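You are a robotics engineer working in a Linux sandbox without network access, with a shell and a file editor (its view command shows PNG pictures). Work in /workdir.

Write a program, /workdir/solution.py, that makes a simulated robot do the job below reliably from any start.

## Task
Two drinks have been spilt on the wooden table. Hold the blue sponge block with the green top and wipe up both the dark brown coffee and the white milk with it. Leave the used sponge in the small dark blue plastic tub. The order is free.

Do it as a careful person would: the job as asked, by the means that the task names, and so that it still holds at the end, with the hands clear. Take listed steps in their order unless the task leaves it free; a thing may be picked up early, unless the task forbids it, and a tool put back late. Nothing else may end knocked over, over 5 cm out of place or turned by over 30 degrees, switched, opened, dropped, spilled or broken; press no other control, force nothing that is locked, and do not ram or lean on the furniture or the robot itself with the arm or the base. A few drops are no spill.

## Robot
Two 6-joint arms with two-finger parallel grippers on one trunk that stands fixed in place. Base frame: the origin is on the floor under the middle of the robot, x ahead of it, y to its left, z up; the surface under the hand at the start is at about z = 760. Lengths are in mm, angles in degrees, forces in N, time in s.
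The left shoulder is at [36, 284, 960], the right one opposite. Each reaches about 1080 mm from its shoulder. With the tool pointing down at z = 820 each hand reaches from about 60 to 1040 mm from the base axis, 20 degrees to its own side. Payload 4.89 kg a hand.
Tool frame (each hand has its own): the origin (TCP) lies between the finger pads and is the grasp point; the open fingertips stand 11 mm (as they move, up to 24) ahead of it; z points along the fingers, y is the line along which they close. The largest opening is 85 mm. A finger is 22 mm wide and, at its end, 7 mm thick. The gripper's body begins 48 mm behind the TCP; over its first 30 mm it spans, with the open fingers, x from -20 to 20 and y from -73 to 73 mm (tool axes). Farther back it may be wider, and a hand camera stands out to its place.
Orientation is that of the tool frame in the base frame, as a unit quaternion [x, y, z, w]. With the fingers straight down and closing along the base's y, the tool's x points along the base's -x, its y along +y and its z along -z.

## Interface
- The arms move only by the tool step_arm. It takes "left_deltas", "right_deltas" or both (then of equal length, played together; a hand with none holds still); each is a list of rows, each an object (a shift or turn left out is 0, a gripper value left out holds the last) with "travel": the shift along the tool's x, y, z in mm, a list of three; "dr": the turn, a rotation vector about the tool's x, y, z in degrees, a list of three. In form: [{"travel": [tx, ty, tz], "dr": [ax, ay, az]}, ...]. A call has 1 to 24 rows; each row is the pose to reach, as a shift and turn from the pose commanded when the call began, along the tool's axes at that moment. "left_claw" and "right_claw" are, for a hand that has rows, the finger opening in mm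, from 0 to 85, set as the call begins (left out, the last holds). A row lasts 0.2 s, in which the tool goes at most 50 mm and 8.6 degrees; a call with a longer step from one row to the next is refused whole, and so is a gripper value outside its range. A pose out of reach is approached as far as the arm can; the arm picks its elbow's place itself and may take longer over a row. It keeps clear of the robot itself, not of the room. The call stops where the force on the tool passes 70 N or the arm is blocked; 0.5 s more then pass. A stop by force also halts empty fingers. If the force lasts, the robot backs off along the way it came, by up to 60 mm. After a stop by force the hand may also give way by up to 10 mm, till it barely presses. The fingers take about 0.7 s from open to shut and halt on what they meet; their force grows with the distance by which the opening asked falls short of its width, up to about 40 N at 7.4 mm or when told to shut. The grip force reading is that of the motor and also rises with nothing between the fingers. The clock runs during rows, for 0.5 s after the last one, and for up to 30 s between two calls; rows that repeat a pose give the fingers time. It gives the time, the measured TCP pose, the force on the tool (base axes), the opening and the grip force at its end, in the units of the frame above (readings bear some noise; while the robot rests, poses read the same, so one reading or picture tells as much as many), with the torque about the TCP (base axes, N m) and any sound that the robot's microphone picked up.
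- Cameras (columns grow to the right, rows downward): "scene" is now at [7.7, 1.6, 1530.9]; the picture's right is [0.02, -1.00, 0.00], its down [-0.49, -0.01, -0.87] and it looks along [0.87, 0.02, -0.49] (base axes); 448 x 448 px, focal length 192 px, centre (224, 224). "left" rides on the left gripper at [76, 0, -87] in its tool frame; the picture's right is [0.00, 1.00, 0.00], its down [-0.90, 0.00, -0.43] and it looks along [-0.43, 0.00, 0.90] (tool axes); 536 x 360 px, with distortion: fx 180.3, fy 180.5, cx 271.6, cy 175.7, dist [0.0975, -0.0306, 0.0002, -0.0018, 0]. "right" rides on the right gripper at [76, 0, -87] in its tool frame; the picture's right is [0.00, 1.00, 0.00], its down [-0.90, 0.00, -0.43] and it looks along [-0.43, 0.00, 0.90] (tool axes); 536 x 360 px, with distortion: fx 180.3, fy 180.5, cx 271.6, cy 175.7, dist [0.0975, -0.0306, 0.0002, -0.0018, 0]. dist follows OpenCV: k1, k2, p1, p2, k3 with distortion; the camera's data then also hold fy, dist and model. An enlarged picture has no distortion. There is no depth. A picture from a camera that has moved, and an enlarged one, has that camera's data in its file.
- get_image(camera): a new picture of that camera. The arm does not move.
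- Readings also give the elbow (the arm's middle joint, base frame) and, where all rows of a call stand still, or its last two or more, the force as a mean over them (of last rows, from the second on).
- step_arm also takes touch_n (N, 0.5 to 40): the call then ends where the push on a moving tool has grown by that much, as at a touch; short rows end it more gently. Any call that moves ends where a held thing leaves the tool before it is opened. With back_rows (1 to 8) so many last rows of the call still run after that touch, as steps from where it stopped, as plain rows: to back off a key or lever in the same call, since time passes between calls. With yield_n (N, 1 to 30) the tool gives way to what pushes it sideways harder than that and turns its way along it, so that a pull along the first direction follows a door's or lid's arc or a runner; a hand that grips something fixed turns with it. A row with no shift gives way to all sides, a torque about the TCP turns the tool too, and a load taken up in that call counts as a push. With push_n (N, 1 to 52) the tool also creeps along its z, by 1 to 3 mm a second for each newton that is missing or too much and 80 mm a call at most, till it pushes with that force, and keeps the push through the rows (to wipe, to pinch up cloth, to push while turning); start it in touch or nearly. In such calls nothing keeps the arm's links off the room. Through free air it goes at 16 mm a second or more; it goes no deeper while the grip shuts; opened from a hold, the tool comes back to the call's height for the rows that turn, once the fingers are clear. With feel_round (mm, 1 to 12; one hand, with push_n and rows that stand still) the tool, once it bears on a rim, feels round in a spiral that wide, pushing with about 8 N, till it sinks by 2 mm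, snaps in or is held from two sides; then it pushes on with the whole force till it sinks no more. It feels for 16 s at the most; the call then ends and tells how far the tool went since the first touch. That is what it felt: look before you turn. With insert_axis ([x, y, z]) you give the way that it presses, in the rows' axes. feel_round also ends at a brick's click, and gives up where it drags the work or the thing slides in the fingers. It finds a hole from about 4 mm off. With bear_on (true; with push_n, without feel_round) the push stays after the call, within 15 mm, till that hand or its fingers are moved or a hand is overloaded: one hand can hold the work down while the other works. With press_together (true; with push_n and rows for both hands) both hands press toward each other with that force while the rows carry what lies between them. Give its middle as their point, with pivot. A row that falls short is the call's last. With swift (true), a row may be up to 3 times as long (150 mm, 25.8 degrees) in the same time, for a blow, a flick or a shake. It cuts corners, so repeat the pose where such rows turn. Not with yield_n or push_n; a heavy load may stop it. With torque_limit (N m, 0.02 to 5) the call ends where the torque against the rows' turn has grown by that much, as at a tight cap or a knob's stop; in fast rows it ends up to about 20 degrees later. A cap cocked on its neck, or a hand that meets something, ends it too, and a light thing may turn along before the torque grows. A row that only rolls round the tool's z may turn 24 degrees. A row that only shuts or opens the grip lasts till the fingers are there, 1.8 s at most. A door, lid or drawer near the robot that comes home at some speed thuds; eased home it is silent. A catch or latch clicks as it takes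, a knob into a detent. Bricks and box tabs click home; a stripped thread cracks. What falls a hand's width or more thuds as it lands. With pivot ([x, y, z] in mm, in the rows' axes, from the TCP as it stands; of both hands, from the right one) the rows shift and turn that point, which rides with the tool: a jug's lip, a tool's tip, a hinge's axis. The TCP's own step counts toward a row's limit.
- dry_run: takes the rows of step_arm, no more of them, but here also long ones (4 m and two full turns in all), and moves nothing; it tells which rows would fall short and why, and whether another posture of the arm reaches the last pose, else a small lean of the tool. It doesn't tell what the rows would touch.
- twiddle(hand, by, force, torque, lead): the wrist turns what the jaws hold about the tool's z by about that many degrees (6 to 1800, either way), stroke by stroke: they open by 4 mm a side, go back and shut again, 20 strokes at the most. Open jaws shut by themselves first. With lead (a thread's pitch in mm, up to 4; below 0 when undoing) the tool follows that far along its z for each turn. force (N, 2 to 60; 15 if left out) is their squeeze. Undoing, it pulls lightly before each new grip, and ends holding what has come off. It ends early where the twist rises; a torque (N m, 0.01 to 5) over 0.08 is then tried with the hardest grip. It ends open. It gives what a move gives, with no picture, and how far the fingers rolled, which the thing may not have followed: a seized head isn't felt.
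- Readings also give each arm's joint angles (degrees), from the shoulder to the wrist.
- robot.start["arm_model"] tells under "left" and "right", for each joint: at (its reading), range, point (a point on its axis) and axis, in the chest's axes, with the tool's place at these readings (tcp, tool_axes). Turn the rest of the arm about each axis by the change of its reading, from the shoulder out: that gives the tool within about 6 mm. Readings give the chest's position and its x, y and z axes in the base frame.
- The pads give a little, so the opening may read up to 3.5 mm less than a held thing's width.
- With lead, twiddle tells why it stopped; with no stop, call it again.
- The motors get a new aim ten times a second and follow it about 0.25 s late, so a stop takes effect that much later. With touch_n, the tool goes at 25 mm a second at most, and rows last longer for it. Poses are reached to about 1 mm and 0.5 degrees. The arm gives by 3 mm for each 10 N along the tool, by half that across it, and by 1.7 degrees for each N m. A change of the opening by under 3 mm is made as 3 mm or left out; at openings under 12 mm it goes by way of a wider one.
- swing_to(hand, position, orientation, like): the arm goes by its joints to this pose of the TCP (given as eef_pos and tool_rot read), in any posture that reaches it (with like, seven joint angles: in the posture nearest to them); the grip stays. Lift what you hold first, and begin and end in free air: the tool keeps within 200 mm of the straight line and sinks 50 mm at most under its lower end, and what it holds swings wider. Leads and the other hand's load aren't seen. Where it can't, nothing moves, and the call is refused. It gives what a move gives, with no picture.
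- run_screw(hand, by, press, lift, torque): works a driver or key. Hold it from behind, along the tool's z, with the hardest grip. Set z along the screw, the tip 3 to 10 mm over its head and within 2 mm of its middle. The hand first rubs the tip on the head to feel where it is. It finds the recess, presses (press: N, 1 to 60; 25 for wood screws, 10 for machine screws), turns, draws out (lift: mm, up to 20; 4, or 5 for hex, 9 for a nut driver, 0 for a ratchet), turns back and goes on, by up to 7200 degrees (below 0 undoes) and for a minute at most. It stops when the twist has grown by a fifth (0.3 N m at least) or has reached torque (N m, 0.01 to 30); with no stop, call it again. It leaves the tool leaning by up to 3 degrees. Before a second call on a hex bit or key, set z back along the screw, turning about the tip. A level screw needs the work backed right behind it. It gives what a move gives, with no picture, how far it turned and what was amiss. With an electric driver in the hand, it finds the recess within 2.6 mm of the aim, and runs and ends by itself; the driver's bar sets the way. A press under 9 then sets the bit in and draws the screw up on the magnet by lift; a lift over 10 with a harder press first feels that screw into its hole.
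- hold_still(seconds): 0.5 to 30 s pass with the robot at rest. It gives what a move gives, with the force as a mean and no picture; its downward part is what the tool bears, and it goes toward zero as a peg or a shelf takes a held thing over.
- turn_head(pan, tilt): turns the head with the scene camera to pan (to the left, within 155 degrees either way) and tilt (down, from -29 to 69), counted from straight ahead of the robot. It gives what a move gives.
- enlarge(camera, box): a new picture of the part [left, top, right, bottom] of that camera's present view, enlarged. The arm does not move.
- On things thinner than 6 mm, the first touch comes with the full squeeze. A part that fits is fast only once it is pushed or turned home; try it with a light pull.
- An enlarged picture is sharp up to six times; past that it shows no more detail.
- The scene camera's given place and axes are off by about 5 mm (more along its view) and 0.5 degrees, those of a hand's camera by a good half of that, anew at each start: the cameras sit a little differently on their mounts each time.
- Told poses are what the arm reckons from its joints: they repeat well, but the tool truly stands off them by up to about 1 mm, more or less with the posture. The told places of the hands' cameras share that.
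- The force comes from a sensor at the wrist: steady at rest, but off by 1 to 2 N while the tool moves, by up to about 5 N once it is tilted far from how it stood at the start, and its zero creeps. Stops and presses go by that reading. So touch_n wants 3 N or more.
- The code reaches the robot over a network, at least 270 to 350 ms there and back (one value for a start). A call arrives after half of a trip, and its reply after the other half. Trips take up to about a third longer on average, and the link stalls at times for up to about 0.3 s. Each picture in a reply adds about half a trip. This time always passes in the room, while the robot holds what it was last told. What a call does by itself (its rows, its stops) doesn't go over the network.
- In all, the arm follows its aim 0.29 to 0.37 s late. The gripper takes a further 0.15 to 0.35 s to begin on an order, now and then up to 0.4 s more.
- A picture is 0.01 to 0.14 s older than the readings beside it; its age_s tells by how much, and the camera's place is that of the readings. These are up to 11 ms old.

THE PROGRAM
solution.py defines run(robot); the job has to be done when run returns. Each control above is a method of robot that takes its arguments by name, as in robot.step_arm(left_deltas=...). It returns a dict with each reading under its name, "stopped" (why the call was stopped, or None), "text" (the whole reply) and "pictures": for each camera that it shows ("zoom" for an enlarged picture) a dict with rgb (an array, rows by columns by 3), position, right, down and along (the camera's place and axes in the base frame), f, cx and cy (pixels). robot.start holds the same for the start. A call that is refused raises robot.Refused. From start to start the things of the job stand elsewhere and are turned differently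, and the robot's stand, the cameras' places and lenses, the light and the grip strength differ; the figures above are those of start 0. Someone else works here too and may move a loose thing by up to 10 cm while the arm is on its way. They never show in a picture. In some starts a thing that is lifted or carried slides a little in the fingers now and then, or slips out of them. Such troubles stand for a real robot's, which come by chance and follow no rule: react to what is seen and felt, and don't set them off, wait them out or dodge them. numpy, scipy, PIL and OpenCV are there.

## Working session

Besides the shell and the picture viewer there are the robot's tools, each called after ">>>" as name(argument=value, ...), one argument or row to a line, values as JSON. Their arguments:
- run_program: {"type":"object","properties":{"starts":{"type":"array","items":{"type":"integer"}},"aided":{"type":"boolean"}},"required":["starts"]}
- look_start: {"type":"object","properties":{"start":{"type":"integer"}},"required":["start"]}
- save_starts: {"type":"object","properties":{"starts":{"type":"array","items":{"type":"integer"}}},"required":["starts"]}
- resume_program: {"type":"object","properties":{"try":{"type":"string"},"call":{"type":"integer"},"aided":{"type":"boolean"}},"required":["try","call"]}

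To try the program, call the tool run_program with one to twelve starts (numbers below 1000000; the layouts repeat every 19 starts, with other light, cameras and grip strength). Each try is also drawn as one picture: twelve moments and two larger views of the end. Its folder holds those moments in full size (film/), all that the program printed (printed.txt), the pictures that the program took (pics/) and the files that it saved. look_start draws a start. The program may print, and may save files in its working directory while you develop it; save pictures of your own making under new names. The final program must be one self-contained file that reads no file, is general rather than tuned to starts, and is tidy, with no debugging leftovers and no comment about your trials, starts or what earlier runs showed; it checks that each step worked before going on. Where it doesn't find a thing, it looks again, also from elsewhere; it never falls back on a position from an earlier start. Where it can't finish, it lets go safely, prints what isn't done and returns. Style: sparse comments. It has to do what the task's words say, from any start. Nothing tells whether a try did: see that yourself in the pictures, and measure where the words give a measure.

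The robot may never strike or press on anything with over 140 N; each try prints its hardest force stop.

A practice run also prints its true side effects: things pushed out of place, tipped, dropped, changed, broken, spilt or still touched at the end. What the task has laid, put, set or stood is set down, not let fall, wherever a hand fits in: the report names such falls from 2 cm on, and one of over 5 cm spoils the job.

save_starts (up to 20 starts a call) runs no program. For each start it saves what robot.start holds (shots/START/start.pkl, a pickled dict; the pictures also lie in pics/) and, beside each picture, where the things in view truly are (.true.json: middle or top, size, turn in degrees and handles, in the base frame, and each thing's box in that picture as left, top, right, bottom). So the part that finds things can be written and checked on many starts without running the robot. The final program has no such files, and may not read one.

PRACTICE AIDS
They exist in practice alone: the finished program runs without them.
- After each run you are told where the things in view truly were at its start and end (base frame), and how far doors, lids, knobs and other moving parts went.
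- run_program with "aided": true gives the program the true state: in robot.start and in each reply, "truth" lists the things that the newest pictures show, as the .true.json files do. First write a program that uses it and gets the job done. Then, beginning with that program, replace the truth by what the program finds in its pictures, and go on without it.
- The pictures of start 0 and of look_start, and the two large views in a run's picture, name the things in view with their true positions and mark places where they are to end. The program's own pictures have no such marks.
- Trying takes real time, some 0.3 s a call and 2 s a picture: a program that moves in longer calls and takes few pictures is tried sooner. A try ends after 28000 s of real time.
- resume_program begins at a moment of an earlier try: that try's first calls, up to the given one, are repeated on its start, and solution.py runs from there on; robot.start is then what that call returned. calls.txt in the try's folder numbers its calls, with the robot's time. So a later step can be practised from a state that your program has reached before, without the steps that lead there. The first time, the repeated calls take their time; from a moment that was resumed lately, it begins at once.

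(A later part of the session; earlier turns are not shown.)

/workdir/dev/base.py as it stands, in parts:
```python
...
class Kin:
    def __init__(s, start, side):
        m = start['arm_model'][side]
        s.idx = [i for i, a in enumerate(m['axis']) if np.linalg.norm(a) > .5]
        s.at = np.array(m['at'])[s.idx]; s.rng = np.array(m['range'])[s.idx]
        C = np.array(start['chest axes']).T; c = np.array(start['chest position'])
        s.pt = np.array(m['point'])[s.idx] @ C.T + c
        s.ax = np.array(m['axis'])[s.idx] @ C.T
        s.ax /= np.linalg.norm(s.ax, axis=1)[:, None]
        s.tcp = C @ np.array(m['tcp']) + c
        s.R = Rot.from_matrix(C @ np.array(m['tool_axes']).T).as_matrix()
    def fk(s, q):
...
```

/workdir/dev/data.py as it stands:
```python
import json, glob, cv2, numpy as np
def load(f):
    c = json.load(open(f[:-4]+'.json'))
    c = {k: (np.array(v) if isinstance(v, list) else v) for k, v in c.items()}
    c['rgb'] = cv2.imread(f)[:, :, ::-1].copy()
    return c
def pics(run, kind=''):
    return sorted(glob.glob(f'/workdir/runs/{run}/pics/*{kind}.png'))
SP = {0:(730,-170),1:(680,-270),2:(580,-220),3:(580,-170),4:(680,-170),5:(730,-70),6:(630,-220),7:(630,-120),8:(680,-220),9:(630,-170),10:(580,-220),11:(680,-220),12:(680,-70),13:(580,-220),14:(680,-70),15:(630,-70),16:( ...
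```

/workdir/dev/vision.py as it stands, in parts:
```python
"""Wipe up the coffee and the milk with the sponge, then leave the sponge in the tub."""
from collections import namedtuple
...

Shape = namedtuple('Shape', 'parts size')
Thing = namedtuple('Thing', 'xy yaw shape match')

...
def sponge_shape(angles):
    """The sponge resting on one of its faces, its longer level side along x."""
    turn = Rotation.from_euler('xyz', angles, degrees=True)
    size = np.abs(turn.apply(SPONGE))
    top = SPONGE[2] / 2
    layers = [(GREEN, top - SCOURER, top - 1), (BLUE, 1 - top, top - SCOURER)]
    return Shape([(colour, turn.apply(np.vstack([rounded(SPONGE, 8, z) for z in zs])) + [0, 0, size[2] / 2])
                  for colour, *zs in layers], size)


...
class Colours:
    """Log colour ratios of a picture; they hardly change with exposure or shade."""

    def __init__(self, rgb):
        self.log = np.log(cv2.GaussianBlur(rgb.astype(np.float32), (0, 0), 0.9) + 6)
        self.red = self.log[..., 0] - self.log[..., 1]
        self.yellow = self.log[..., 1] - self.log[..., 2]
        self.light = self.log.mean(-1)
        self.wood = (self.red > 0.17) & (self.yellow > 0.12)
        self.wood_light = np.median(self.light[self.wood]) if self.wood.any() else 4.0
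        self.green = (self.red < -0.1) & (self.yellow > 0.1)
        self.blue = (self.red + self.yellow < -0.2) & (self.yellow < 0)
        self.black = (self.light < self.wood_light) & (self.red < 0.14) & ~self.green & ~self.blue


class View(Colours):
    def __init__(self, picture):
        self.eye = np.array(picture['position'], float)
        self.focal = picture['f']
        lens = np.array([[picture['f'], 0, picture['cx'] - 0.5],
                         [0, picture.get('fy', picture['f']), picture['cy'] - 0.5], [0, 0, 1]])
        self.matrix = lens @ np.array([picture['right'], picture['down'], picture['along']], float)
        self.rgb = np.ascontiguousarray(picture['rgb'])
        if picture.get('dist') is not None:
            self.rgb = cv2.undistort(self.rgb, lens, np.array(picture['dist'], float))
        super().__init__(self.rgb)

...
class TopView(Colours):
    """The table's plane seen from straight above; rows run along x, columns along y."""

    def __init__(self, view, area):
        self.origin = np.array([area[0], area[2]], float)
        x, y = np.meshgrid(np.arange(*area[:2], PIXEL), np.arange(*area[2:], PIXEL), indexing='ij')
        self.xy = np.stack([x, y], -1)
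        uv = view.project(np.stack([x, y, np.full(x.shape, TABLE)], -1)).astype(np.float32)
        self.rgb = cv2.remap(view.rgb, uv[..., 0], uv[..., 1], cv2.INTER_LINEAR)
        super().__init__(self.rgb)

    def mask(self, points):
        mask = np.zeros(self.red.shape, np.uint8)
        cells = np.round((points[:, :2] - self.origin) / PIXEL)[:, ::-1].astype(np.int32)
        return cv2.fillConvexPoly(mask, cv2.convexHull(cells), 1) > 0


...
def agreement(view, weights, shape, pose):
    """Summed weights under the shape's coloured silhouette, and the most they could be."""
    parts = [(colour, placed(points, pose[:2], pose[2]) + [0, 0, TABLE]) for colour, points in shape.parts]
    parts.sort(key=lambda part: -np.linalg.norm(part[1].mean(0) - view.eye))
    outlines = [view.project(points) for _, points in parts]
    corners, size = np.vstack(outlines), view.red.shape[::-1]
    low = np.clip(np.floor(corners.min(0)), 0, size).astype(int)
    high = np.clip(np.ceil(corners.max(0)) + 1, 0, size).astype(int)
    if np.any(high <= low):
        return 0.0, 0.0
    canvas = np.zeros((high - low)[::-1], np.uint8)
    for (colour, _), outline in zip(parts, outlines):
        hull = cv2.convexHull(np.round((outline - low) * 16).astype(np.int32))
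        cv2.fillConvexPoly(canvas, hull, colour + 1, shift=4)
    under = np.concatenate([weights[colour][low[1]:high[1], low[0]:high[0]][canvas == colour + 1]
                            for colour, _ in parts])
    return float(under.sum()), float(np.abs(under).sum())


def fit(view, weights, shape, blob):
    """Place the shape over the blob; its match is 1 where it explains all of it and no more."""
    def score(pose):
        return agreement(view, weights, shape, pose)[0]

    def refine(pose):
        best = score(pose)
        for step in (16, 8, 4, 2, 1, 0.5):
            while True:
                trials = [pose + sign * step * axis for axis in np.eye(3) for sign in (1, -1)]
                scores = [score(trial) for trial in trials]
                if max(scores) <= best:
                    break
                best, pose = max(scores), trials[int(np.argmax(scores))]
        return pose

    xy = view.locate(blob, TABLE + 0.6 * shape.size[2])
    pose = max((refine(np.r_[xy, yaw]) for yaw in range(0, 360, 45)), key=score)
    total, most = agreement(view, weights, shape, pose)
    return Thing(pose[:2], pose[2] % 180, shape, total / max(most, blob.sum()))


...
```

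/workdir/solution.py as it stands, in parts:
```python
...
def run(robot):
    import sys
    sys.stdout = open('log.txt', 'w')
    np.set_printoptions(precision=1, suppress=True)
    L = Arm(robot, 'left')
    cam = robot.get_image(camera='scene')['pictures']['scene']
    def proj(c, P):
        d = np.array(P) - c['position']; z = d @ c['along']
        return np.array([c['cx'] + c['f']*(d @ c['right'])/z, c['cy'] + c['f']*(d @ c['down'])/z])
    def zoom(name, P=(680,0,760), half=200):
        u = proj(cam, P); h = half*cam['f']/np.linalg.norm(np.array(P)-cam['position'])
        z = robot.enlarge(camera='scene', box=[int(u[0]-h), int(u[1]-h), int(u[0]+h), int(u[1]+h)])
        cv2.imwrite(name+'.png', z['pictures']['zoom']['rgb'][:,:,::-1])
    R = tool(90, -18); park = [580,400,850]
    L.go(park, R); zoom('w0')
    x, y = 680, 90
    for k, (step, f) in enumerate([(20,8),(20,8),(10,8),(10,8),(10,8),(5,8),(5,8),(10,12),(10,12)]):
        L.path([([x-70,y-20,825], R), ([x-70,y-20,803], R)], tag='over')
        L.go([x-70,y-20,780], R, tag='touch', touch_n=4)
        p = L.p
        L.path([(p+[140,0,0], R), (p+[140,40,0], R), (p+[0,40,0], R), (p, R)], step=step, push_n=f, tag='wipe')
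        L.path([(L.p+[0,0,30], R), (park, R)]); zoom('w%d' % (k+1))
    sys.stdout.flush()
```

```bash
mkdir -p /workdir/dev && cd /workdir/dev && cat > prog.py <<'EOF'
"""Wipe up the coffee and the milk with the sponge, then leave the sponge in the tub."""
from collections import namedtuple
from contextlib import suppress
from itertools import product

import cv2
import numpy as np
from scipy.ndimage import binary_fill_holes
from scipy.spatial.transform import Rotation

TABLE = 760.0
AREA = (300, 1200, -750, 750)
SPONGE, SCOURER = (90.0, 60.0, 32.0), 7.0
TUB_RIM, TUB_FOOT, TUB_HEIGHT = (215.0, 127.0), (195.0, 107.0), 91.0
DRINKS = ('coffee', 'milk')
GREEN, BLUE = 0, 1
PIXEL = 2.0

OPEN, SQUEEZE = 85.0, 0.62
PUSH = 8.0
LEANS = (0, 10, 18, 23)
ROUNDS = ((15, 4), (25, 2), (25, 2), (30, 3), (35, 3), (35, 3))  # margin, passes
TRIES = 10

# Corners of the held sponge, the open knuckles, the camera and its plug, in the tool frame.
HAND_OUTLINE = np.array([(x, side * y, z) for side in (1, -1) for x, y, z in
                         [(45, 30, 20), (-45, 30, 20), (20, 73, -48), (-20, 73, -78), (90, 25, -95), (-60, 20, -90)]])

Shape = namedtuple('Shape', 'parts size')
Thing = namedtuple('Thing', 'xy yaw shape match')
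Spill = namedtuple('Spill', 'drink points contrast')


class Mishap(Exception):
    """A step went wrong; setting the sponge down and starting afresh may mend it."""


# ---------------------------------------------------------------- shapes

def heading(yaw):
    return np.array([np.cos(np.radians(yaw)), np.sin(np.radians(yaw))])


def nearest_angle(angle, to, period):
    return angle + period * round((to - angle) / period)


def placed(points, xy, yaw):
    out = np.array(points, float)
    out[:, :2] = out[:, :1] * heading(yaw) + out[:, 1:2] * heading(yaw + 90) + xy
    return out + [0, 0, TABLE]


def corners(thing):
    return np.vstack([placed(points, thing.xy, thing.yaw) for _, points in thing.shape.parts])


def shifted(old, new):
    """How far the ends of a thing have moved between two sightings."""
    turn = np.radians(nearest_angle(new.yaw, old.yaw, 180) - old.yaw)
    return np.linalg.norm(new.xy - old.xy) + abs(turn) * old.shape.size[0] / 2


def rounded(size, radius, z):
    points = []
    for k, signs in enumerate([(1, 1), (-1, 1), (-1, -1), (1, -1)]):
        corner = (np.array(size[:2]) / 2 - radius) * signs
        points += [[*(corner + radius * heading(90 * k + a)), z] for a in (0, 30, 60, 90)]
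    return np.array(points)


def sponge_shape(angles):
    """The sponge resting on one of its faces, its longer level side along x."""
    turn = Rotation.from_euler('xyz', angles, degrees=True)
    size = np.abs(turn.apply(SPONGE))
    top = SPONGE[2] / 2
    layers = [(GREEN, top - SCOURER, top - 1), (BLUE, 1 - top, top - SCOURER)]
    return Shape([(colour, turn.apply(np.vstack([rounded(SPONGE, 8, z) for z in zs])) + [0, 0, size[2] / 2])
                  for colour, *zs in layers], size)


SPONGE_SHAPES = [sponge_shape(a) for a in ([0, 0, 0], [180, 0, 0], [90, 0, 0], [0, 90, 90])]
TUB_MOUTH = rounded(TUB_RIM, 16, TUB_HEIGHT)
TUB_SHAPE = Shape([(BLUE, np.vstack([rounded(TUB_FOOT, 14, 1), TUB_MOUTH]))], np.array([*TUB_RIM, TUB_HEIGHT]))


# ---------------------------------------------------------------- seeing

def disc(radius):
    return cv2.getStructuringElement(cv2.MORPH_ELLIPSE, (2 * int(radius) + 1,) * 2)


def opened(mask, radius):
    return cv2.morphologyEx(mask.astype(np.uint8), cv2.MORPH_OPEN, disc(radius))


def distance_to(mask):
    return cv2.distanceTransform((mask == 0).astype(np.uint8), cv2.DIST_L2, 5)


def grown(mask, radius):
    return distance_to(mask) <= radius


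def ring(mask):
    return grown(mask, 10) & ~grown(mask, 3)


def blobs(mask, least):
    count, labels, stats, _ = cv2.connectedComponentsWithStats(mask.astype(np.uint8))
    return [labels == k for k in range(1, count) if stats[k, cv2.CC_STAT_AREA] >= least]


def slope(image):
    return np.hypot(*np.gradient(image))


class Colours:
    """Log colour ratios of a picture; they hardly change with exposure or shade."""

    def __init__(self, rgb):
        self.log = np.log(cv2.GaussianBlur(rgb.astype(np.float32), (0, 0), 0.9) + 6)
        self.red = self.log[..., 0] - self.log[..., 1]
        self.yellow = self.log[..., 1] - self.log[..., 2]
        self.light = self.log.mean(-1)
        self.wood = (self.red > 0.17) & (self.yellow > 0.12)
        self.wood_light = np.median(self.light[self.wood]) if self.wood.any() else 4.0
        self.green = (self.red < -0.1) & (self.yellow > 0.1)
        self.blue = (self.red + self.yellow < -0.2) & (self.yellow < 0)
        self.black = (self.light < self.wood_light) & (self.red < 0.14) & ~self.green & ~self.blue

    def hull(self, pixels):
        outline = cv2.convexHull(np.round(pixels).astype(np.int32))
        return cv2.fillConvexPoly(np.zeros(self.red.shape, np.uint8), outline, 1) > 0


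class View(Colours):
    def __init__(self, picture, shift=(0, 0)):
        self.eye = np.array(picture['position'], float) + [*shift, 0]
        self.focal = picture['f']
        lens = np.array([[picture['f'], 0, picture['cx'] - 0.5],
                         [0, picture.get('fy', picture['f']), picture['cy'] - 0.5], [0, 0, 1]])
        self.matrix = lens @ np.array([picture['right'], picture['down'], picture['along']], float)
        self.rgb = np.ascontiguousarray(picture['rgb'])
        if picture.get('dist') is not None:
            self.rgb = cv2.undistort(self.rgb, lens, np.array(picture['dist'], float))
        super().__init__(self.rgb)

    def project(self, points):
        p = (np.asarray(points, float) - self.eye) @ self.matrix.T
        return p[..., :2] / np.maximum(p[..., 2:], 10)

    def locate(self, mask, z):
        rows, columns = np.nonzero(mask)
        ray = np.linalg.solve(self.matrix, [columns.mean(), rows.mean(), 1])
        return (self.eye + ray * (z - self.eye[2]) / min(ray[2], -1e-3))[:2]

    def pixels_per_mm(self, xy):
        return self.focal / np.linalg.norm(np.r_[xy, TABLE] - self.eye)


class TopView(Colours):
    """The table's plane seen from straight above; rows run along x, columns along y."""

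    def __init__(self, view, area=AREA):
        self.eye = view.eye
        x, y = np.meshgrid(np.arange(*area[:2], PIXEL), np.arange(*area[2:], PIXEL), indexing='ij')
        self.xy = np.stack([x, y], -1)
        uv = view.project(np.stack([x, y, np.full(x.shape, TABLE)], -1)).astype(np.float32)
        super().__init__(cv2.remap(view.rgb, uv[..., 0], uv[..., 1], cv2.INTER_LINEAR))

    def cells(self, points):
        cells = np.round((points[..., :2] - self.xy[0, 0]) / PIXEL).astype(int)
        return np.clip(cells, 0, np.array(self.red.shape) - 1)

    def at(self, image, points):
        return image[tuple(self.cells(points).T)]

    def mask(self, points):
        return self.hull(self.cells(points)[:, ::-1])

    def silhouette(self, thing):
        rays = corners(thing) - self.eye
        return self.mask(self.eye + rays * (TABLE - self.eye[2]) / rays[:, 2:])


def in_area(xy):
    return AREA[0] < xy[0] < AREA[1] and AREA[2] < xy[1] < AREA[3]


def agreement(view, weights, shape, pose):
    """Summed weights under the shape's coloured silhouette, and the most they could be."""
    parts = [(colour, placed(points, pose[:2], pose[2])) for colour, points in shape.parts]
    parts.sort(key=lambda part: -np.linalg.norm(part[1].mean(0) - view.eye))
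    outlines = [view.project(points) for _, points in parts]
    pixels, size = np.vstack(outlines), view.red.shape[::-1]
    low = np.clip(np.floor(pixels.min(0)), 0, size).astype(int)
    high = np.clip(np.ceil(pixels.max(0)) + 1, 0, size).astype(int)
    if np.any(high <= low):
        return 0.0, 0.0
    canvas = np.zeros((high - low)[::-1], np.uint8)
    for (colour, _), outline in zip(parts, outlines):
        hull = cv2.convexHull(np.round((outline - low) * 16).astype(np.int32))
        cv2.fillConvexPoly(canvas, hull, colour + 1, shift=4)
    under = np.concatenate([weights[colour][low[1]:high[1], low[0]:high[0]][canvas == colour + 1]
                            for colour, _ in parts])
    return float(under.sum()), float(np.abs(under).sum())


def fit(view, weights, shape, blob):
    """Place the shape over the blob; its match is 1 where it explains all of it and no more."""
    def score(pose):
        return agreement(view, weights, shape, pose)[0]

    def refine(pose):
        best = score(pose)
        for step in (16, 8, 4, 2, 1, 0.5):
            while True:
                trials = [pose + sign * step * axis for axis in np.eye(3) for sign in (1, -1)]
                scores = [score(trial) for trial in trials]
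                if max(scores) <= best:
                    break
                best, pose = max(scores), trials[int(np.argmax(scores))]
        return pose

    xy = view.locate(blob, TABLE + 0.6 * shape.size[2])
    pose = max((refine(np.r_[xy, yaw]) for yaw in range(0, 360, 45)), key=score)
    total, most = agreement(view, weights, shape, pose)
    return Thing(pose[:2], pose[2] % 180, shape, total / max(most, blob.sum()))


def best_match(things, least):
    return max((thing for thing in things if thing.match > least), key=lambda thing: thing.match, default=None)


def find_sponge(view):
    blue = view.blue & (view.light > view.wood_light - 0.4)
    rest = np.where(view.black, 0.0, -1.0)
    weights = {GREEN: np.where(view.green, 1.0, np.where(view.blue, -0.3, rest)),
               BLUE: np.where(view.blue, 1.0, np.where(view.green, -0.3, rest))}
    found = []
    for green in blobs(view.green, 15):
        xy = view.locate(green, TABLE + SPONGE[2])
        scale = view.pixels_per_mm(xy)
        if not in_area(xy) or not 150 < green.sum() / scale ** 2 < 30000:
            continue
        near = grown(green, 3) | blue & grown(green, 70 * scale)
        blob = next(b for b in blobs(near, 1) if (b & green).any()) & (blue | view.green)
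        usual = fit(view, weights, SPONGE_SHAPES[0], blob)
        found.append(usual._replace(match=usual.match + 0.05))
        if usual.match < 0.8:
            found += [fit(view, weights, shape, blob) for shape in SPONGE_SHAPES[1:]]
    return best_match(found, 0.45)


def find_tub(view):
    navy = view.blue & (view.light < view.wood_light + 0.25)
    weights = {BLUE: np.where(navy, 1.0, np.where(view.black | view.blue | view.green, 0.0, -1.0))}
    found = []
    for blob in blobs(cv2.morphologyEx(opened(navy, 1), cv2.MORPH_CLOSE, disc(3)), 150):
        xy = view.locate(blob, TABLE + TUB_HEIGHT / 2)
        if in_area(xy) and blob.sum() / view.pixels_per_mm(xy) ** 2 > 8000:
            found.append(fit(view, weights, TUB_SHAPE, blob))
    return best_match(found, 0.6)


def shows_sponge_in_tub(view, tub):
    """Whether the sponge's green is seen through the tub's mouth, and not beside it."""
    scale = view.pixels_per_mm(tub.xy)
    mouth = view.hull(view.project(placed(TUB_MOUTH, tub.xy, tub.yaw)))
    return any(green.sum() > 150 * scale ** 2 and grown(mouth, 12 * scale)[green].mean() > 0.95
               for green in blobs(opened(view.green, 1), 10))


def wetness(top, drink):
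    return 2 * top.red if drink == 'coffee' else top.log[..., 2]


def looks_spilt(top, drink, patch, squareness):
    around = ring(patch)
    contrast = np.median(top.light[patch]) - np.median(top.light[around])
    red = np.median(top.red[patch])
    if drink == 'coffee':
        return contrast < -0.2 and red > np.median(top.red[top.wood]) + 0.15 and (top.red[around] > 0).mean() > 0.75
    # Paper is white too, but it has straight sides.
    return contrast > 0.3 and abs(red) < 0.2 and squareness < 0.85 and (top.red[around] > red + 0.05).mean() > 0.75


def find_spill(view, drink):
    """The sharpest-edged patch of the drink's colour that lies on the wood."""
    top = TopView(view)
    if not top.wood.any():
        return None
    value = wetness(top, drink)
    edge = slope(value)
    levels = np.arange(0.1, 0.7, 0.1) if drink == 'coffee' else np.arange(0.7, 2.2, 0.2)
    best, spill = 0.05, None
    for level in np.median(value[top.wood]) + levels:
        for contour in cv2.findContours(opened(value > level, 2), cv2.RETR_EXTERNAL, cv2.CHAIN_APPROX_NONE)[0]:
            area, sides = cv2.contourArea(contour), cv2.minAreaRect(contour)[1]
            sharpness = np.percentile(edge[contour[:, 0, 1], contour[:, 0, 0]], 30)
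            if not 600 < area * PIXEL ** 2 < 40000 or min(sides) * PIXEL < 25 or sharpness <= best:
                continue
            patch = cv2.drawContours(np.zeros(value.shape, np.uint8), [contour], -1, 1, -1) > 0
            if looks_spilt(top, drink, patch, area / np.prod(sides)):
                contrast = np.median(value[patch]) - np.median(value[ring(patch)])
                best, spill = sharpness, Spill(drink, top.xy[patch], contrast)
    return spill


def looks_dry(top, earlier, spill):
    """Whether none of the drink's colour is left, and the last round of wiping changed nothing."""
    near = grown(top.mask(spill.points), 10)
    value = wetness(top, spill.drink)
    wet = opened(value > np.median(value[ring(near)]) + 0.45 * spill.contrast, 1) > 0
    change = cv2.GaussianBlur(top.log - earlier.log, (0, 0), 2.5)
    return not wet[near].any() and np.abs(change - np.median(change, (0, 1)))[near].max() < 0.04


def find_clutter(top):
    """Mask of all that is not bare table; sheen lacks the wood's colour too, but has no edges."""
    edges = np.maximum.reduce([slope(top.red), slope(top.yellow), slope(top.light) / 3]) > 0.045
    return opened(binary_fill_holes(~top.wood & (grown(edges, 2) | (top.red < 0.05))), 1) > 0


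# ---------------------------------------------------------------- moving
# A pose is (x, y, z, yaw, lean): yaw points to the hand camera's side, and lean dips that side.

def orientation(pose):
    return Rotation.from_euler('ZYX', [pose[3], pose[4], 180], degrees=True)


def at_height(pose, z):
    return np.array([*pose[:2], z, *pose[3:]])


def over(xy, z, yaw, lean):
    """The pose that has the middle of a held sponge at xy."""
    return np.array([*(xy + 16 * np.sin(np.radians(lean)) * heading(yaw)), z, yaw, lean])


def in_steps(poses, pace):
    steps = []
    for start, end in zip(poses, poses[1:]):
        count = max(1, np.linalg.norm((end - start)[:3]) / pace, np.linalg.norm((end - start)[3:]) / 7.5)
        steps += list(np.linspace(start, end, int(np.ceil(count - 1e-6)) + 1)[1:])
    return steps


class Chain:
    """An arm's joints, to tell in advance which poses it reaches."""
    ELBOW = 2

    def __init__(self, start, side):
        model = start['arm_model'][side]
        chest, origin = np.array(start['chest axes']).T, np.array(start['chest position'])
        real = np.linalg.norm(model['axis'], axis=1) > 0.5
        self.rest, self.range = np.array(model['at'])[real], np.array(model['range'])[real]
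        self.points = np.array(model['point'])[real] @ chest.T + origin
        self.axes = np.array(model['axis'])[real] @ chest.T
        self.tcp = chest @ model['tcp'] + origin
        self.tool = chest @ np.array(model['tool_axes']).T
        self.yaw = np.degrees(np.arctan2(self.tool[1, 0], self.tool[0, 0])) % 360

    def forward(self, angles):
        turns = Rotation.from_rotvec(self.axes * np.radians(angles - self.rest)[:, None]).as_matrix()
        turned, shift, points, axes = np.eye(3), np.zeros(3), [], []
        for turn, point, axis in zip(turns, self.points, self.axes):
            points.append(turned @ point + shift)
            axes.append(turned @ axis)
            shift, turned = shift + turned @ (point - turn @ point), turned @ turn
        return turned @ self.tcp + shift, turned @ self.tool, np.array(points), np.array(axes)

    def reaches(self, pose, reserve=10):
        goal = orientation(pose).as_matrix()
        angles = self.rest.copy()
        angles[-1] += (pose[3] - self.yaw) * self.axes[-1, 2]
        for _ in range(40):
            tcp, tool, points, axes = self.forward(angles)
            error = np.r_[(pose[:3] - tcp) / 300, Rotation.from_matrix(goal @ tool.T).as_rotvec()]
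            if np.abs(error).max() < 1e-3:
                return bool(np.all((angles > self.range[:, 0] + reserve) & (angles < self.range[:, 1] - reserve)))
            jacobian = np.vstack([np.cross(axes, tcp - points).T / 300, axes.T])
            step = np.degrees(np.linalg.solve(jacobian.T @ jacobian + 1e-4 * np.eye(6), jacobian.T @ error))
            angles += step * min(1, 20 / np.abs(step).max())
            angles[self.ELBOW] = max(angles[self.ELBOW], self.range[self.ELBOW, 0])
        return False


class Hand:
    def __init__(self, robot, side):
        self.robot, self.side = robot, side
        self.outward = 1 if side == 'left' else -1
        self.home = np.array([430, 520 * self.outward, TABLE + 300, 180, 0])
        self.chain = Chain(robot.start, side)
        self.loaded = False
        self.read(robot.start, self.chain.yaw)

    def read(self, reply, near_yaw):
        self.turn = Rotation.from_quat(reply[f'{self.side}_tool_rot'])
        yaw, lean, _ = self.turn.as_euler('ZYX', degrees=True)
        self.pose = np.array([*reply[f'{self.side}_eef_pos'], nearest_angle(yaw, near_yaw, 360), lean])
        self.opening = reply[f'{self.side}_opening']
        self.squeeze = reply[f'{self.side}_grasp_force']

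    def send(self, rows, near_yaw, **options):
        reply = self.robot.step_arm(**{f'{self.side}_deltas': rows}, **options)
        self.read(reply, near_yaw)
        if self.loaded and self.squeeze < 1.5:
            self.loaded = False
            raise Mishap('the sponge slipped out of the fingers')
        return reply['stopped']

    def move(self, *poses, pace=45, **options):
        """Go through the poses in straight lines; True if a touch that was asked for ended it."""
        while poses:
            steps = in_steps([self.pose, *poses], pace)
            steps, poses = steps[:20], steps[20:]
            if 'push_n' in options:
                steps = [at_height(step, self.pose[2]) for step in steps]
            back = self.turn.inv()
            rows = [{'travel': back.apply((step - self.pose)[:3]).tolist(),
                     'dr': (back * orientation(step)).as_rotvec(degrees=True).tolist()} for step in steps]
            stopped = self.send(rows, steps[-1][3], **options)
            if stopped and 'touch_n' in options:
                return True
            if stopped or np.linalg.norm((self.pose - steps[-1])[:3]) > 25:
                raise Mishap(stopped or f'the {self.side} arm fell short')
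        return False

    def set_claw(self, opening):
        self.loaded = False
        self.send([{'travel': [0, 0, 0]}] * 3, self.pose[3], **{f'{self.side}_claw': opening})

    def park(self):
        if np.abs(self.pose - self.home).max() > 5:
            self.move(at_height(self.pose, max(self.pose[2], TABLE + 150)), self.home)

    def look(self):
        return View(self.robot.get_image(camera=self.side)['pictures'][self.side])

    def look_down_on(self, xy, height):
        """A picture from above the place, or from as near to it as the arm comes."""
        for short, lean in ((35, -10), (120, 0), (200, 15), (300, 25)):
            pose = np.array([xy[0] - short, xy[1], TABLE + height, 180, lean])
            if self.chain.reaches(pose):
                self.move(at_height(self.pose, max(self.pose[2], TABLE + 150)), pose)
                break
        return self.look()


# ---------------------------------------------------------------- the job

class Job:
    def __init__(self, robot):
        self.robot = robot
        self.hands = [Hand(robot, 'left'), Hand(robot, 'right')]
        self.hand, self.lean, self.hang = self.hands[0], 0, 0.0
        self.head = self.overview = self.top = self.clutter = self.room = None
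        self.sponge = self.tub = self.spills = None
        self.shift = None
        self.wet = list(DRINKS)
        self.stowed = False

    def work(self):
        self.let_go()
        self.survey()
        if not self.spills and self.sponge_is_in_tub():
            self.stowed = True
            return
        self.sponge = self.search(find_sponge)
        if self.sponge is None:
            raise Mishap('the sponge is nowhere to be seen')
        self.map_room()
        self.pick_up()
        while self.spills:
            self.wipe(self.spills[0])
            del self.spills[0]
        self.put_away()
        self.park()

    def report(self):
        undone = [f'the {drink} is not wiped up' for drink in self.wet]
        undone += [] if self.stowed else ['the sponge is not in the tub']
        print('Not done: ' + '; '.join(undone) + '.' if undone else 'Both drinks are wiped up and the sponge is in the tub.')

    def park(self):
        for hand in sorted(self.hands, key=lambda hand: hand is not self.hand):
            hand.park()

    # Looking

    def scene(self, xy, half):
        """An enlarged picture of the table within so many mm of a place."""
        middle, reach = self.head.project([*xy, TABLE]), half * self.head.pixels_per_mm(xy)
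        box = np.clip([middle - reach, middle + reach], 0, self.head.red.shape[::-1]).astype(int)
        reply = self.robot.enlarge(camera='scene', box=box.ravel().tolist())
        return View(reply['pictures']['zoom'], (0, 0) if self.shift is None else self.shift)

    def views(self):
        yield self.overview
        for xy in product((550, 900), (0, -400, 400)):
            yield self.scene(xy, 320)
        for hand in self.hands:
            for x, y in ((550, 450), (550, 100), (950, 100), (950, 450)):
                yield hand.look_down_on((x, y * hand.outward), 320)
            hand.park()

    def search(self, find, *what):
        found = next(filter(None, (find(view, *what) for view in self.views())), None)
        self.park()
        return found

    def survey(self):
        if self.head is None:
            self.robot.turn_head(pan=0, tilt=45)
            self.head = View(self.robot.get_image(camera='scene')['pictures']['scene'])
        self.overview = self.scene((720, 0), 600)
        if self.spills is None:
            self.spills = list(filter(None, [self.search(find_spill, drink) for drink in DRINKS]))
        self.tub = self.search(find_tub)

    def sponge_is_in_tub(self):
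        if self.tub is None:
            return False
        if shows_sponge_in_tub(self.scene(self.tub.xy, 200), self.tub):
            return True
        if find_sponge(self.overview):
            return False
        self.hand = self.hands[0 if self.tub.xy[1] > 0 else 1]
        inside = shows_sponge_in_tub(self.hand.look_down_on(self.tub.xy, 300), self.tub)
        self.park()
        return inside

    def measure_spills(self):
        """The hand camera places the spills more exactly, and so tells how far the scene camera is off."""
        shifts = []
        for spill in sorted(self.spills, key=lambda spill: -self.hand.outward * spill.points[:, 1].mean()):
            seen = find_spill(self.hand.look_down_on(spill.points.mean(0), 240), spill.drink)
            if seen and 0.75 < len(seen.points) / len(spill.points) < 1.3:
                shifts.append(seen.points.mean(0) - spill.points.mean(0))
        shifts = [shift for shift in shifts if np.linalg.norm(shift) < 40]
        self.shift = np.mean(shifts, 0) if shifts else np.zeros(2)
        self.spills = [spill._replace(points=spill.points + self.shift) for spill in self.spills]
        self.sponge = self.sponge._replace(xy=self.sponge.xy + self.shift)

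    # Planning

    def map_room(self):
        """Work out how far each place on the table is from the things that stand on it."""
        self.top = TopView(self.overview)
        clutter = find_clutter(self.top) & ~grown(self.top.silhouette(self.sponge), 14)
        for spill in self.spills:
            clutter &= ~grown(self.top.mask(spill.points), 8)
        if self.tub:
            clutter |= self.top.mask(corners(self.tub))
        self.room = PIXEL * (distance_to(clutter) - distance_to(~clutter))

    def clearance(self, poses):
        points = np.vstack([orientation(pose).apply(HAND_OUTLINE) + pose[:3] for pose in poses])
        return self.top.at(self.room, points).min()

    def choose(self, hand, options, enough):
        """Of the lists of poses within reach, one with room to spare and little turning of the wrist."""
        def merit(poses):
            return min(self.clearance(poses), enough) - abs(poses[0][3] - hand.pose[3]) / 15

        ranked = sorted(options, key=merit, reverse=True)
        return next((poses for poses in ranked if all(map(hand.chain.reaches, poses))), None)

    def grip_poses(self, hand, lean):
        top = TABLE + self.sponge.shape.size[2]
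        return self.choose(hand, [[over(self.sponge.xy, z, yaw, lean) for z in (top, top + 100)]
                                  for yaw in self.sponge.yaw + np.array([-180, 0, 180, 360])], 20)

    def wipe_poses(self, hand, lean, spill, margin):
        """The two ends of each lane; the strokes go broadside, along the line that the fingers close on."""
        length, _, height = self.sponge.shape.size
        options = []
        for yaw in range(0, 361, 30):
            axes = np.array([heading(yaw), heading(yaw + 90)])
            spread = spill.points @ axes.T
            middle, half = (spread.max(0) + spread.min(0)) / 2, np.ptp(spread, axis=0) / 2 + margin
            aside = max(half[0] - length / 2, 10)
            lanes = np.linspace(-aside, aside, int(np.ceil(4 * aside / length)) + 1)
            options.append([over((middle + [lane, end]) @ axes, TABLE + height, yaw, lean)
                            for lane in lanes for end in (-half[1], half[1])])
        return self.choose(hand, options, 100)

    def tub_poses(self, hand, lean):
        """The open knuckles fit into the tub only along its length."""
        height = self.sponge.shape.size[2]
        return self.choose(hand, [[over(self.tub.xy, TABLE + height + z, yaw, lean) for z in (TUB_HEIGHT + 30, 0)]
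                                  for yaw in self.tub.yaw + np.array([-90, 90, 270])], -np.inf)

    def plan(self):
        """Choose the hand, and the least lean of its grip, that gets furthest through the job."""
        best = -1
        near_first = sorted(self.hands, key=lambda hand: -hand.outward * self.sponge.xy[1])
        for lean, hand in product(LEANS, near_first):
            if not self.grip_poses(hand, lean):
                continue
            steps = [self.wipe_poses(hand, lean, spill, ROUNDS[-1][0]) for spill in self.spills]
            steps.append(self.tub and self.tub_poses(hand, lean))
            done = [*steps, None].index(None)
            if done > best:
                best, self.hand, self.lean = done, hand, lean
            if done == len(steps):
                break
        if best < 0:
            raise Mishap('the sponge is out of reach')

    def free_spot(self, near, z):
        """The nearest pose that has the sponge over bare, dry table and the hand clear of everything."""
        free = (self.room > 75) & self.top.wood
        for spill in self.spills:
            free &= ~grown(self.top.mask(spill.points), 75 / PIXEL)
        spots = self.top.xy[::10, ::10][free[::10, ::10]]
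        for xy in spots[np.argsort(np.linalg.norm(spots - near, axis=1))]:
            pose = over(xy, z, self.hand.pose[3], self.lean)
            if self.clearance([pose]) > 25 and self.hand.chain.reaches(pose):
                return pose
        return at_height(self.hand.pose, z)

    # Doing

    def carry(self, goal):
        """Keep the sponge just above the table, or above the tub's height where the way is not free."""
        hand = self.hand
        z = TABLE + self.hang + 25
        if self.clearance(np.linspace(hand.pose, goal, 15)) < 10:
            z += TUB_HEIGHT
        z = max(z, goal[2])
        way = [at_height(hand.pose, z)] if hand.pose[2] < z - 3 else []
        hand.move(*way, at_height(goal, z), goal, pace=35)

    def pick_up(self):
        self.spills.sort(key=lambda spill: np.linalg.norm(spill.points.mean(0) - self.sponge.xy))
        self.plan()
        if self.shift is None:
            self.measure_spills()
        hand = self.hand
        if hand.opening < OPEN - 3:
            hand.set_claw(OPEN)
        grip = self.aim_grip()
        hand.set_claw(SQUEEZE * self.sponge.shape.size[1])
        if hand.squeeze < 2.5:
            raise Mishap('the fingers closed on nothing')
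        hand.loaded = True
        self.hang = grip[2] + 6 - TABLE
        hand.move(at_height(grip, grip[2] + 31), pace=15)

    def aim_grip(self):
        """Come down on the sponge in stages, and follow it if it turns out to lie elsewhere."""
        hand, heights = self.hand, [100, 40, 0]
        for _ in range(10):
            poses = self.grip_poses(hand, self.lean)
            if not poses:
                break
            height = heights.pop(0)
            goal = at_height(poses[0], poses[0][2] + height)
            if height:
                hand.move(at_height(hand.pose, max(hand.pose[2], goal[2])), goal)
            elif hand.move(at_height(goal, hand.pose[2]), goal, touch_n=5):
                raise Mishap('the fingers met something on their way down')
            seen = find_sponge(hand.look())
            if seen is None:
                break
            if shifted(self.sponge, seen) > 12:
                heights = [100, 40, 0]
            elif not heights:
                return goal
            self.sponge = seen
        raise Mishap('the sponge is not where it was')

    def touch_down(self, pose):
        self.carry(at_height(pose, TABLE + self.hang + 12))
        if not self.hand.move(at_height(pose, TABLE + 22), touch_n=4):
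            raise Mishap('the sponge does not reach the table')
        self.hang = self.hand.pose[2] - TABLE

    def wipe(self, spill):
        hand, middle, earlier = self.hand, spill.points.mean(0), None
        aside = None
        for margin, passes in ROUNDS:
            ends = self.wipe_poses(hand, self.lean, spill, margin)
            if not ends:
                raise Mishap(f'the {spill.drink} is out of the {hand.side} hand\'s reach')
            lanes = list(zip(ends[::2], ends[1::2])) * passes
            self.touch_down(ends[0])
            hand.move(*[end for k, lane in enumerate(lanes) for end in lane[::(-1) ** k]][1:], pace=18, push_n=PUSH)
            if aside is None:
                aside = self.free_spot(middle + [-60, 230 * hand.outward], TABLE + self.hang + 25)
            self.carry(aside)
            top = TopView(self.scene(middle, 220), (middle[:, None] + [-160, 160]).ravel())
            if earlier and looks_dry(top, earlier, spill):
                self.wet.remove(spill.drink)
                return
            earlier = top

    def aim_at_tub(self):
        """Hold the sponge over the tub, and follow the tub if it turns out to stand elsewhere."""
        hand = self.hand
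        if self.tub is None:
            raise Mishap('the tub is nowhere to be seen')
        self.tub = find_tub(self.scene(self.tub.xy, 300)) or self.tub
        for _ in range(5):
            poses = self.tub_poses(hand, self.lean)
            if not poses:
                raise Mishap(f'the tub is out of the {hand.side} hand\'s reach')
            self.carry(at_height(poses[0], TABLE + TUB_HEIGHT + self.hang + 22))
            seen = find_tub(hand.look())
            if seen is None or seen.match < 0.72:
                seen = find_tub(self.scene(self.tub.xy, 300))
            if seen is None:
                break
            moved, self.tub = shifted(self.tub, seen), seen
            if moved < 12:
                return over(seen.xy, hand.pose[2], nearest_angle(seen.yaw + 90, hand.pose[3], 180), self.lean)
        raise Mishap('the tub is not where it was')

    def put_away(self):
        hand = self.hand
        above = self.aim_at_tub()
        floor = TABLE + self.hang + 3
        hand.move(above)
        hand.move(at_height(above, TABLE + 24), touch_n=3)
        if hand.pose[2] > floor + 15:
            raise Mishap('the sponge caught on the tub')
        hand.set_claw(OPEN - 10)
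        hand.move(above, pace=25)
        if not shows_sponge_in_tub(hand.look(), self.tub):
            raise Mishap('the sponge is not seen in the tub')
        self.stowed = True

    def let_go(self):
        """Set the sponge down near where it is wanted next, and take both hands away."""
        hand = self.hand
        if hand.loaded:
            wanted = self.spills[0].points.mean(0) if self.spills else self.tub.xy if self.tub else hand.pose[:2]
            spot = self.free_spot(wanted, TABLE + self.hang + 12)
            self.carry(spot)
            hand.move(at_height(spot, TABLE + 22), touch_n=3)
        if hand.opening < OPEN - 15:
            hand.set_claw(OPEN - 10)
        self.park()


def run(robot):
    job = Job(robot)
    for _ in range(TRIES):
        try:
            job.work()
            break
        except (Mishap, robot.Refused) as mishap:
            print(f'Starting afresh: {mishap}.')
    else:
        with suppress(Mishap, robot.Refused):
            job.let_go()
    job.report()
EOF
cat > harness.py <<'EOF'


# ---- dev harness
_real_run = run
class _Logged:
    def __init__(s, robot):
        s.r = robot; s.start = robot.start; s.Refused = robot.Refused; s.f = open('log.txt', 'w'); s.n = 0; s.t = 0
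    def say(s, *a):
        print(*a, file=s.f); s.f.flush()
    def __getattr__(s, name):
        import inspect
        def call(**kw):
            s.n += 1
            who = '<'.join([f.function for f in inspect.stack()[1:7] if f.function not in ('send', 'move', 'work', 'run', '<genexpr>', '<listcomp>', 'call')][:3])
            r = getattr(s.r, name)(**kw)
            s.t = r.get('t', s.t); s.last = r
            if name == 'step_arm':
                h = 'left' if 'left_deltas' in kw else 'right'
                o = {k: v for k, v in kw.items() if 'deltas' not in k}
                e = Rotation.from_quat(r[h+'_tool_rot']).as_euler('ZYX', degrees=True)
                s.say(s.n, r['t'], who, h[0], len(kw[h+'_deltas']), o, r[h+'_eef_pos'], np.round(e[:2]), 'F', r[h+'_wrist_force'], 'op', r[h+'_opening'], r[h+'_grasp_force'], 'el', r[h+'_joint angles'][3], (r['stopped'] or '')[:150],
                      {k: v for k, v in r.items() if k not in s.start and 'allow' not in k and 'mean' not in k and k != 'truth'} or '')
            else:
                s.say(s.n, who, name)
            return r
        return call
def _wrap(L, name):
    f = globals()[name]
    def g(*a):
        r = f(*a)
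        if isinstance(r, Thing): t = f'{np.round(r.xy,1)} yaw {r.yaw:.1f} m {r.match:.2f} size {r.shape.size.round()}'
        elif isinstance(r, Spill): t = f'{r.drink} {r.points.mean(0).round(1)} {len(r.points)*4} c {r.contrast:.2f}'
        else: t = r
        if name == 'looks_dry':
            top, earlier, spill = a; near = grown(top.mask(spill.points), 10); ch = cv2.GaussianBlur(top.log - earlier.log, (0, 0), 2.5); v = wetness(top, spill.drink)
            t = f'{r} change {np.abs(ch - np.median(ch, (0, 1)))[near].max():.3f} wet {((cv2.erode(v, disc(1)) - np.median(v[ring(near)]))[near].max()/spill.contrast):.2f}'
        L.say('     ', name, t)
        return r
    globals()[name] = g
def run(robot):
    L = _Logged(robot)
    for n in ('find_sponge', 'find_tub', 'find_spill', 'looks_dry', 'shows_sponge_in_tub'): _wrap(L, n)
    globals()['print'] = lambda *a, _p=print, **k: (_p(*a, **k), None if 'file' in k else _p('>>>', *a, file=L.f))
    if '_setup' in globals(): _setup(L)
    _real_run(L)
    L.say('END', L.t)
EOF
cat > t4.py <<'EOF'
import pickle, time, sys
from data import *
from prog import *
class R: pass
np.set_printoptions(precision=0, suppress=True)
for s in range(1,13):
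    r=R(); r.start=pickle.load(open(f'/workdir/shots/{s}/start.pkl','rb'))
    j=Job(r); j.overview=View(load(pics(f'005_start{s}')[4]))
    for h in j.hands: h.pose=h.home
    j.spills=[find_spill(j.overview,d) for d in DRINKS]; j.tub=find_tub(j.overview); j.sponge=find_sponge(j.overview)
    t=time.time(); j.map_room(); j.plan(); t=time.time()-t
    g=j.grip_poses(j.hand,j.lean); j.hand.pose=g[0]; out=[g[0][3]]
    for sp in j.spills:
        w=j.wipe_poses(j.hand,j.lean,sp,15); j.hand.pose=w[0]; out+= [(int(w[0][3]),len(w)//2,int(j.clearance(w))), j.free_spot(sp.points.mean(0)+[-60,230*j.hand.outward],820)[:2]-sp.points.mean(0)]
    print(s,SP[s],j.hand.side,j.lean,*out,j.tub_poses(j.hand,j.lean) is not None,f'{t:.1f}s')
EOF
python3 t4.py
```

```text
1 (680, -270) left 18 89.5 (180, 2, 92) [-76. 307.] (180, 2, 86) [-72. 229.] True 0.3s
2 (580, -220) left 0 90.0 (180, 2, 113) [-100.  272.] (180, 2, 112) [-58. 234.] True 0.1s
3 (580, -170) left 0 90.0 (180, 2, 116) [-99. 272.] (180, 2, 116) [-57. 211.] True 0.1s
4 (680, -170) left 10 90.5 (180, 2, 104) [-81. 310.] (180, 2, 102) [-60. 230.] True 0.3s
5 (730, -70) left 18 269.5 (180, 2, 102) [-83. 302.] (180, 2, 102) [-42. 202.] True 0.5s
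6 (630, -220) left 0 91.0 (180, 2, 116) [-95. 281.] (180, 2, 116) [-56. 222.] True 0.1s
7 (630, -120) left 0 90.0 (180, 2, 116) [-108.  259.] (180, 2, 116) [-26. 199.] True 0.2s
8 (680, -220) left 18 90.0 (180, 2, 94) [-60. 322.] (180, 2, 90) [-56. 222.] True 0.3s
9 (630, -170) left 0 269.0 (180, 2, 119) [-109.  252.] (180, 2, 118) [-69. 231.] True 0.1s
10 (580, -220) left 0 270.0 (180, 2, 27) [-102.  264.] (180, 2, 114) [-61. 225.] True 0.1s
11 (680, -220) left 18 90.0 (180, 2, 93) [-85. 309.] (180, 2, 90) [-66. 228.] True 0.3s
12 (680, -70) left 10 90.0 (180, 2, 102) [-82. 311.] (180, 2, 102) [-41. 171.] True 0.3s
```

```bash
cd /workdir/dev && python3 - <<'EOF'
s=open('prog.py').read()
s=s.replace("from itertools import product\n","from itertools import product, takewhile\n")
s=s.replace("""    def reaches(self, pose, reserve=10):
        goal""","""    def slack(self, pose):
        \"\"\"How many degrees the joints keep from their limits at the pose; below 0 out of reach.\"\"\"
        goal""")
s=s.replace("""                return bool(np.all((angles > self.range[:, 0] + reserve) & (angles < self.range[:, 1] - reserve)))
""","""                return np.minimum(angles - self.range[:, 0], self.range[:, 1] - angles).min()
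""")
s=s.replace("""self.range[self.ELBOW, 0])
        return False
""","""self.range[self.ELBOW, 0])
        return -1

    def reaches(self, pose):
        return self.slack(pose) > 6
""")
a=s.index("        best = -1\n"); b=s.index("    def free_spot")
s=s[:a]+'''        def merit(option):
            lean, hand = option
            steps = [self.grip_poses(hand, lean),
                     *(self.wipe_poses(hand, lean, spill, ROUNDS[-1][0]) for spill in self.spills),
                     self.tub and self.tub_poses(hand, lean)]
            steps = list(takewhile(bool, steps))
            return len(steps), min([25] + [hand.chain.slack(pose) for poses in steps for pose in poses])

        near_first = sorted(self.hands, key=lambda hand: -hand.outward * self.sponge.xy[1])
        self.lean, self.hand = max(product(LEANS, near_first), key=merit)
        if not self.grip_poses(self.hand, self.lean):
            raise Mishap('the sponge is out of reach')

'''+s[b:]
s=s.replace("""        def merit(poses):
            return min(self.clearance(poses), enough) - abs(poses[0][3] - hand.pose[3]) / 15
""","""        def merit(poses):
            return min(self.clearance(poses), enough) - abs(poses[0][3] - hand.pose[3] + 10 * hand.outward) / 15
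""")
s=s.replace("""for yaw in self.tub.yaw + np.array([-90, 90, 270])], -np.inf)""","""for yaw in self.tub.yaw + np.array([-90, 90, 270])], -1000)""")
open('prog.py','w').write(s)
EOF
python3 t4.py && cat prog.py harness.py > ../solution.py
```

```text
1 (680, -270) left 18 89.5 (180, 2, 92) [-76. 307.] (180, 2, 86) [-72. 229.] True 0.4s
2 (580, -220) left 0 90.0 (180, 2, 113) [-100.  272.] (180, 2, 112) [-58. 234.] True 0.4s
3 (580, -170) left 0 90.0 (180, 2, 116) [-99. 272.] (180, 2, 116) [-57. 211.] True 0.4s
4 (680, -170) left 18 90.5 (180, 2, 92) [-83. 310.] (180, 2, 90) [-62. 230.] True 0.5s
5 (730, -70) left 23 89.5 (180, 2, 94) [-85. 302.] (180, 2, 96) [-63. 182.] True 0.8s
6 (630, -220) left 10 91.0 (180, 2, 100) [-78. 301.] (180, 2, 98) [-58. 222.] True 0.4s
7 (630, -120) left 0 90.0 (180, 2, 116) [-108.  259.] (180, 2, 116) [-26. 199.] True 0.5s
8 (680, -220) left 23 90.0 (180, 2, 88) [-61. 322.] (180, 2, 84) [-57. 222.] True 0.4s
9 (630, -170) left 10 89.0 (180, 2, 106) [-92. 292.] (180, 2, 100) [-72. 231.] True 0.5s
10 (580, -220) left 0 90.0 (90, 2, 29) [-102.  264.] (180, 2, 114) [-61. 225.] True 0.4s
11 (680, -220) left 18 90.0 (180, 2, 93) [-85. 309.] (180, 2, 90) [-66. 228.] True 0.5s
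12 (680, -70) left 10 90.0 (180, 2, 102) [-82. 311.] (180, 2, 102) [-41. 171.] True 0.7s
```

>>> run_program(
  starts=[100,101,102],
)

```text
start 100: the program ran to its end; ended at 179 s after 68 calls; force stops 0; side effects: none; picture: runs/008_start100/film.png
truly, at the start (base frame, mm): sponge middle [730.0, -70.0, 776.0]
truly, at the end (base frame, mm): sponge middle [1002.0, 249.0, 779.0]; small plastic tub top [1000.0, 250.0, 763.0], turned -90.0 degrees
truly, parts that move: kitchen scale tare button slides from 0 (shut) to 2 (open) mm: -0 at the start, -0 to -0 on the way, -0 at the end
Both drinks are wiped up and the sponge is in the tub.

start 101: the program ran to its end; ended at 178 s after 68 calls; force stops 0; side effects: none; picture: runs/008_start101/film.png
truly, at the start (base frame, mm): sponge middle [630.0, -220.0, 776.0]; kitchen scale tare button middle [804.0, -355.0, 779.0], slid to -0.0 (shut 0.0, open 2.0); packing card middle [750.0, -510.0, 760.0], turned -86.0 degrees; kitchen scale middle [890.0, -300.0, 769.0], turned -90.0 degrees
truly, at the end (base frame, mm): sponge middle [903.0, 99.0, 779.0]; small plastic tub top [900.0, 100.0, 763.0], turned -90.0 degrees; wet wipe pack middle [584.0, 688.0, 785.0], turned -40.0 degrees; travel wipe sachet middle [603.0, 738.0, 815.0], turned -78.0 degrees; rubber stamp middle [690.0, -700.0, 799.0], turned -80.0 degrees; wet wipe pack middle [664.0, 759.0, 785.0], turned -37.0 degrees; wet wipe pack middle [752.0, 709.0, 836.0], turned -7.0 degrees; packing card middle [750.0, -510.0, 760.0], turned -86.0 degrees
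truly, parts that move: kitchen scale tare button slides from 0 (shut) to 2 (open) mm: -0 at the start, -0 to -0 on the way, -0 at the end
Both drinks are wiped up and the sponge is in the tub.

start 102: the program ran to its end; ended at 176 s after 68 calls; force stops 0; side effects: none; picture: runs/008_start102/film.png
truly, at the start (base frame, mm): sponge middle [630.0, -120.0, 776.0]; kitchen scale tare button middle [804.0, -255.0, 779.0], slid to -0.0 (shut 0.0, open 2.0)
truly, at the end (base frame, mm): sponge middle [904.0, 199.0, 779.0]; small plastic tub top [900.0, 200.0, 763.0], turned -90.0 degrees; rubber stamp middle [690.0, -600.0, 799.0], turned -80.0 degrees; wet wipe pack middle [584.0, 788.0, 785.0], turned -40.0 degrees; travel wipe sachet middle [603.0, 838.0, 815.0], turned -78.0 degrees
truly, parts that move: kitchen scale tare button slides from 0 (shut) to 2 (open) mm: -0 at the start, -0 to -0 on the way, -0 at the end
Both drinks are wiped up and the sponge is in the tub.
```

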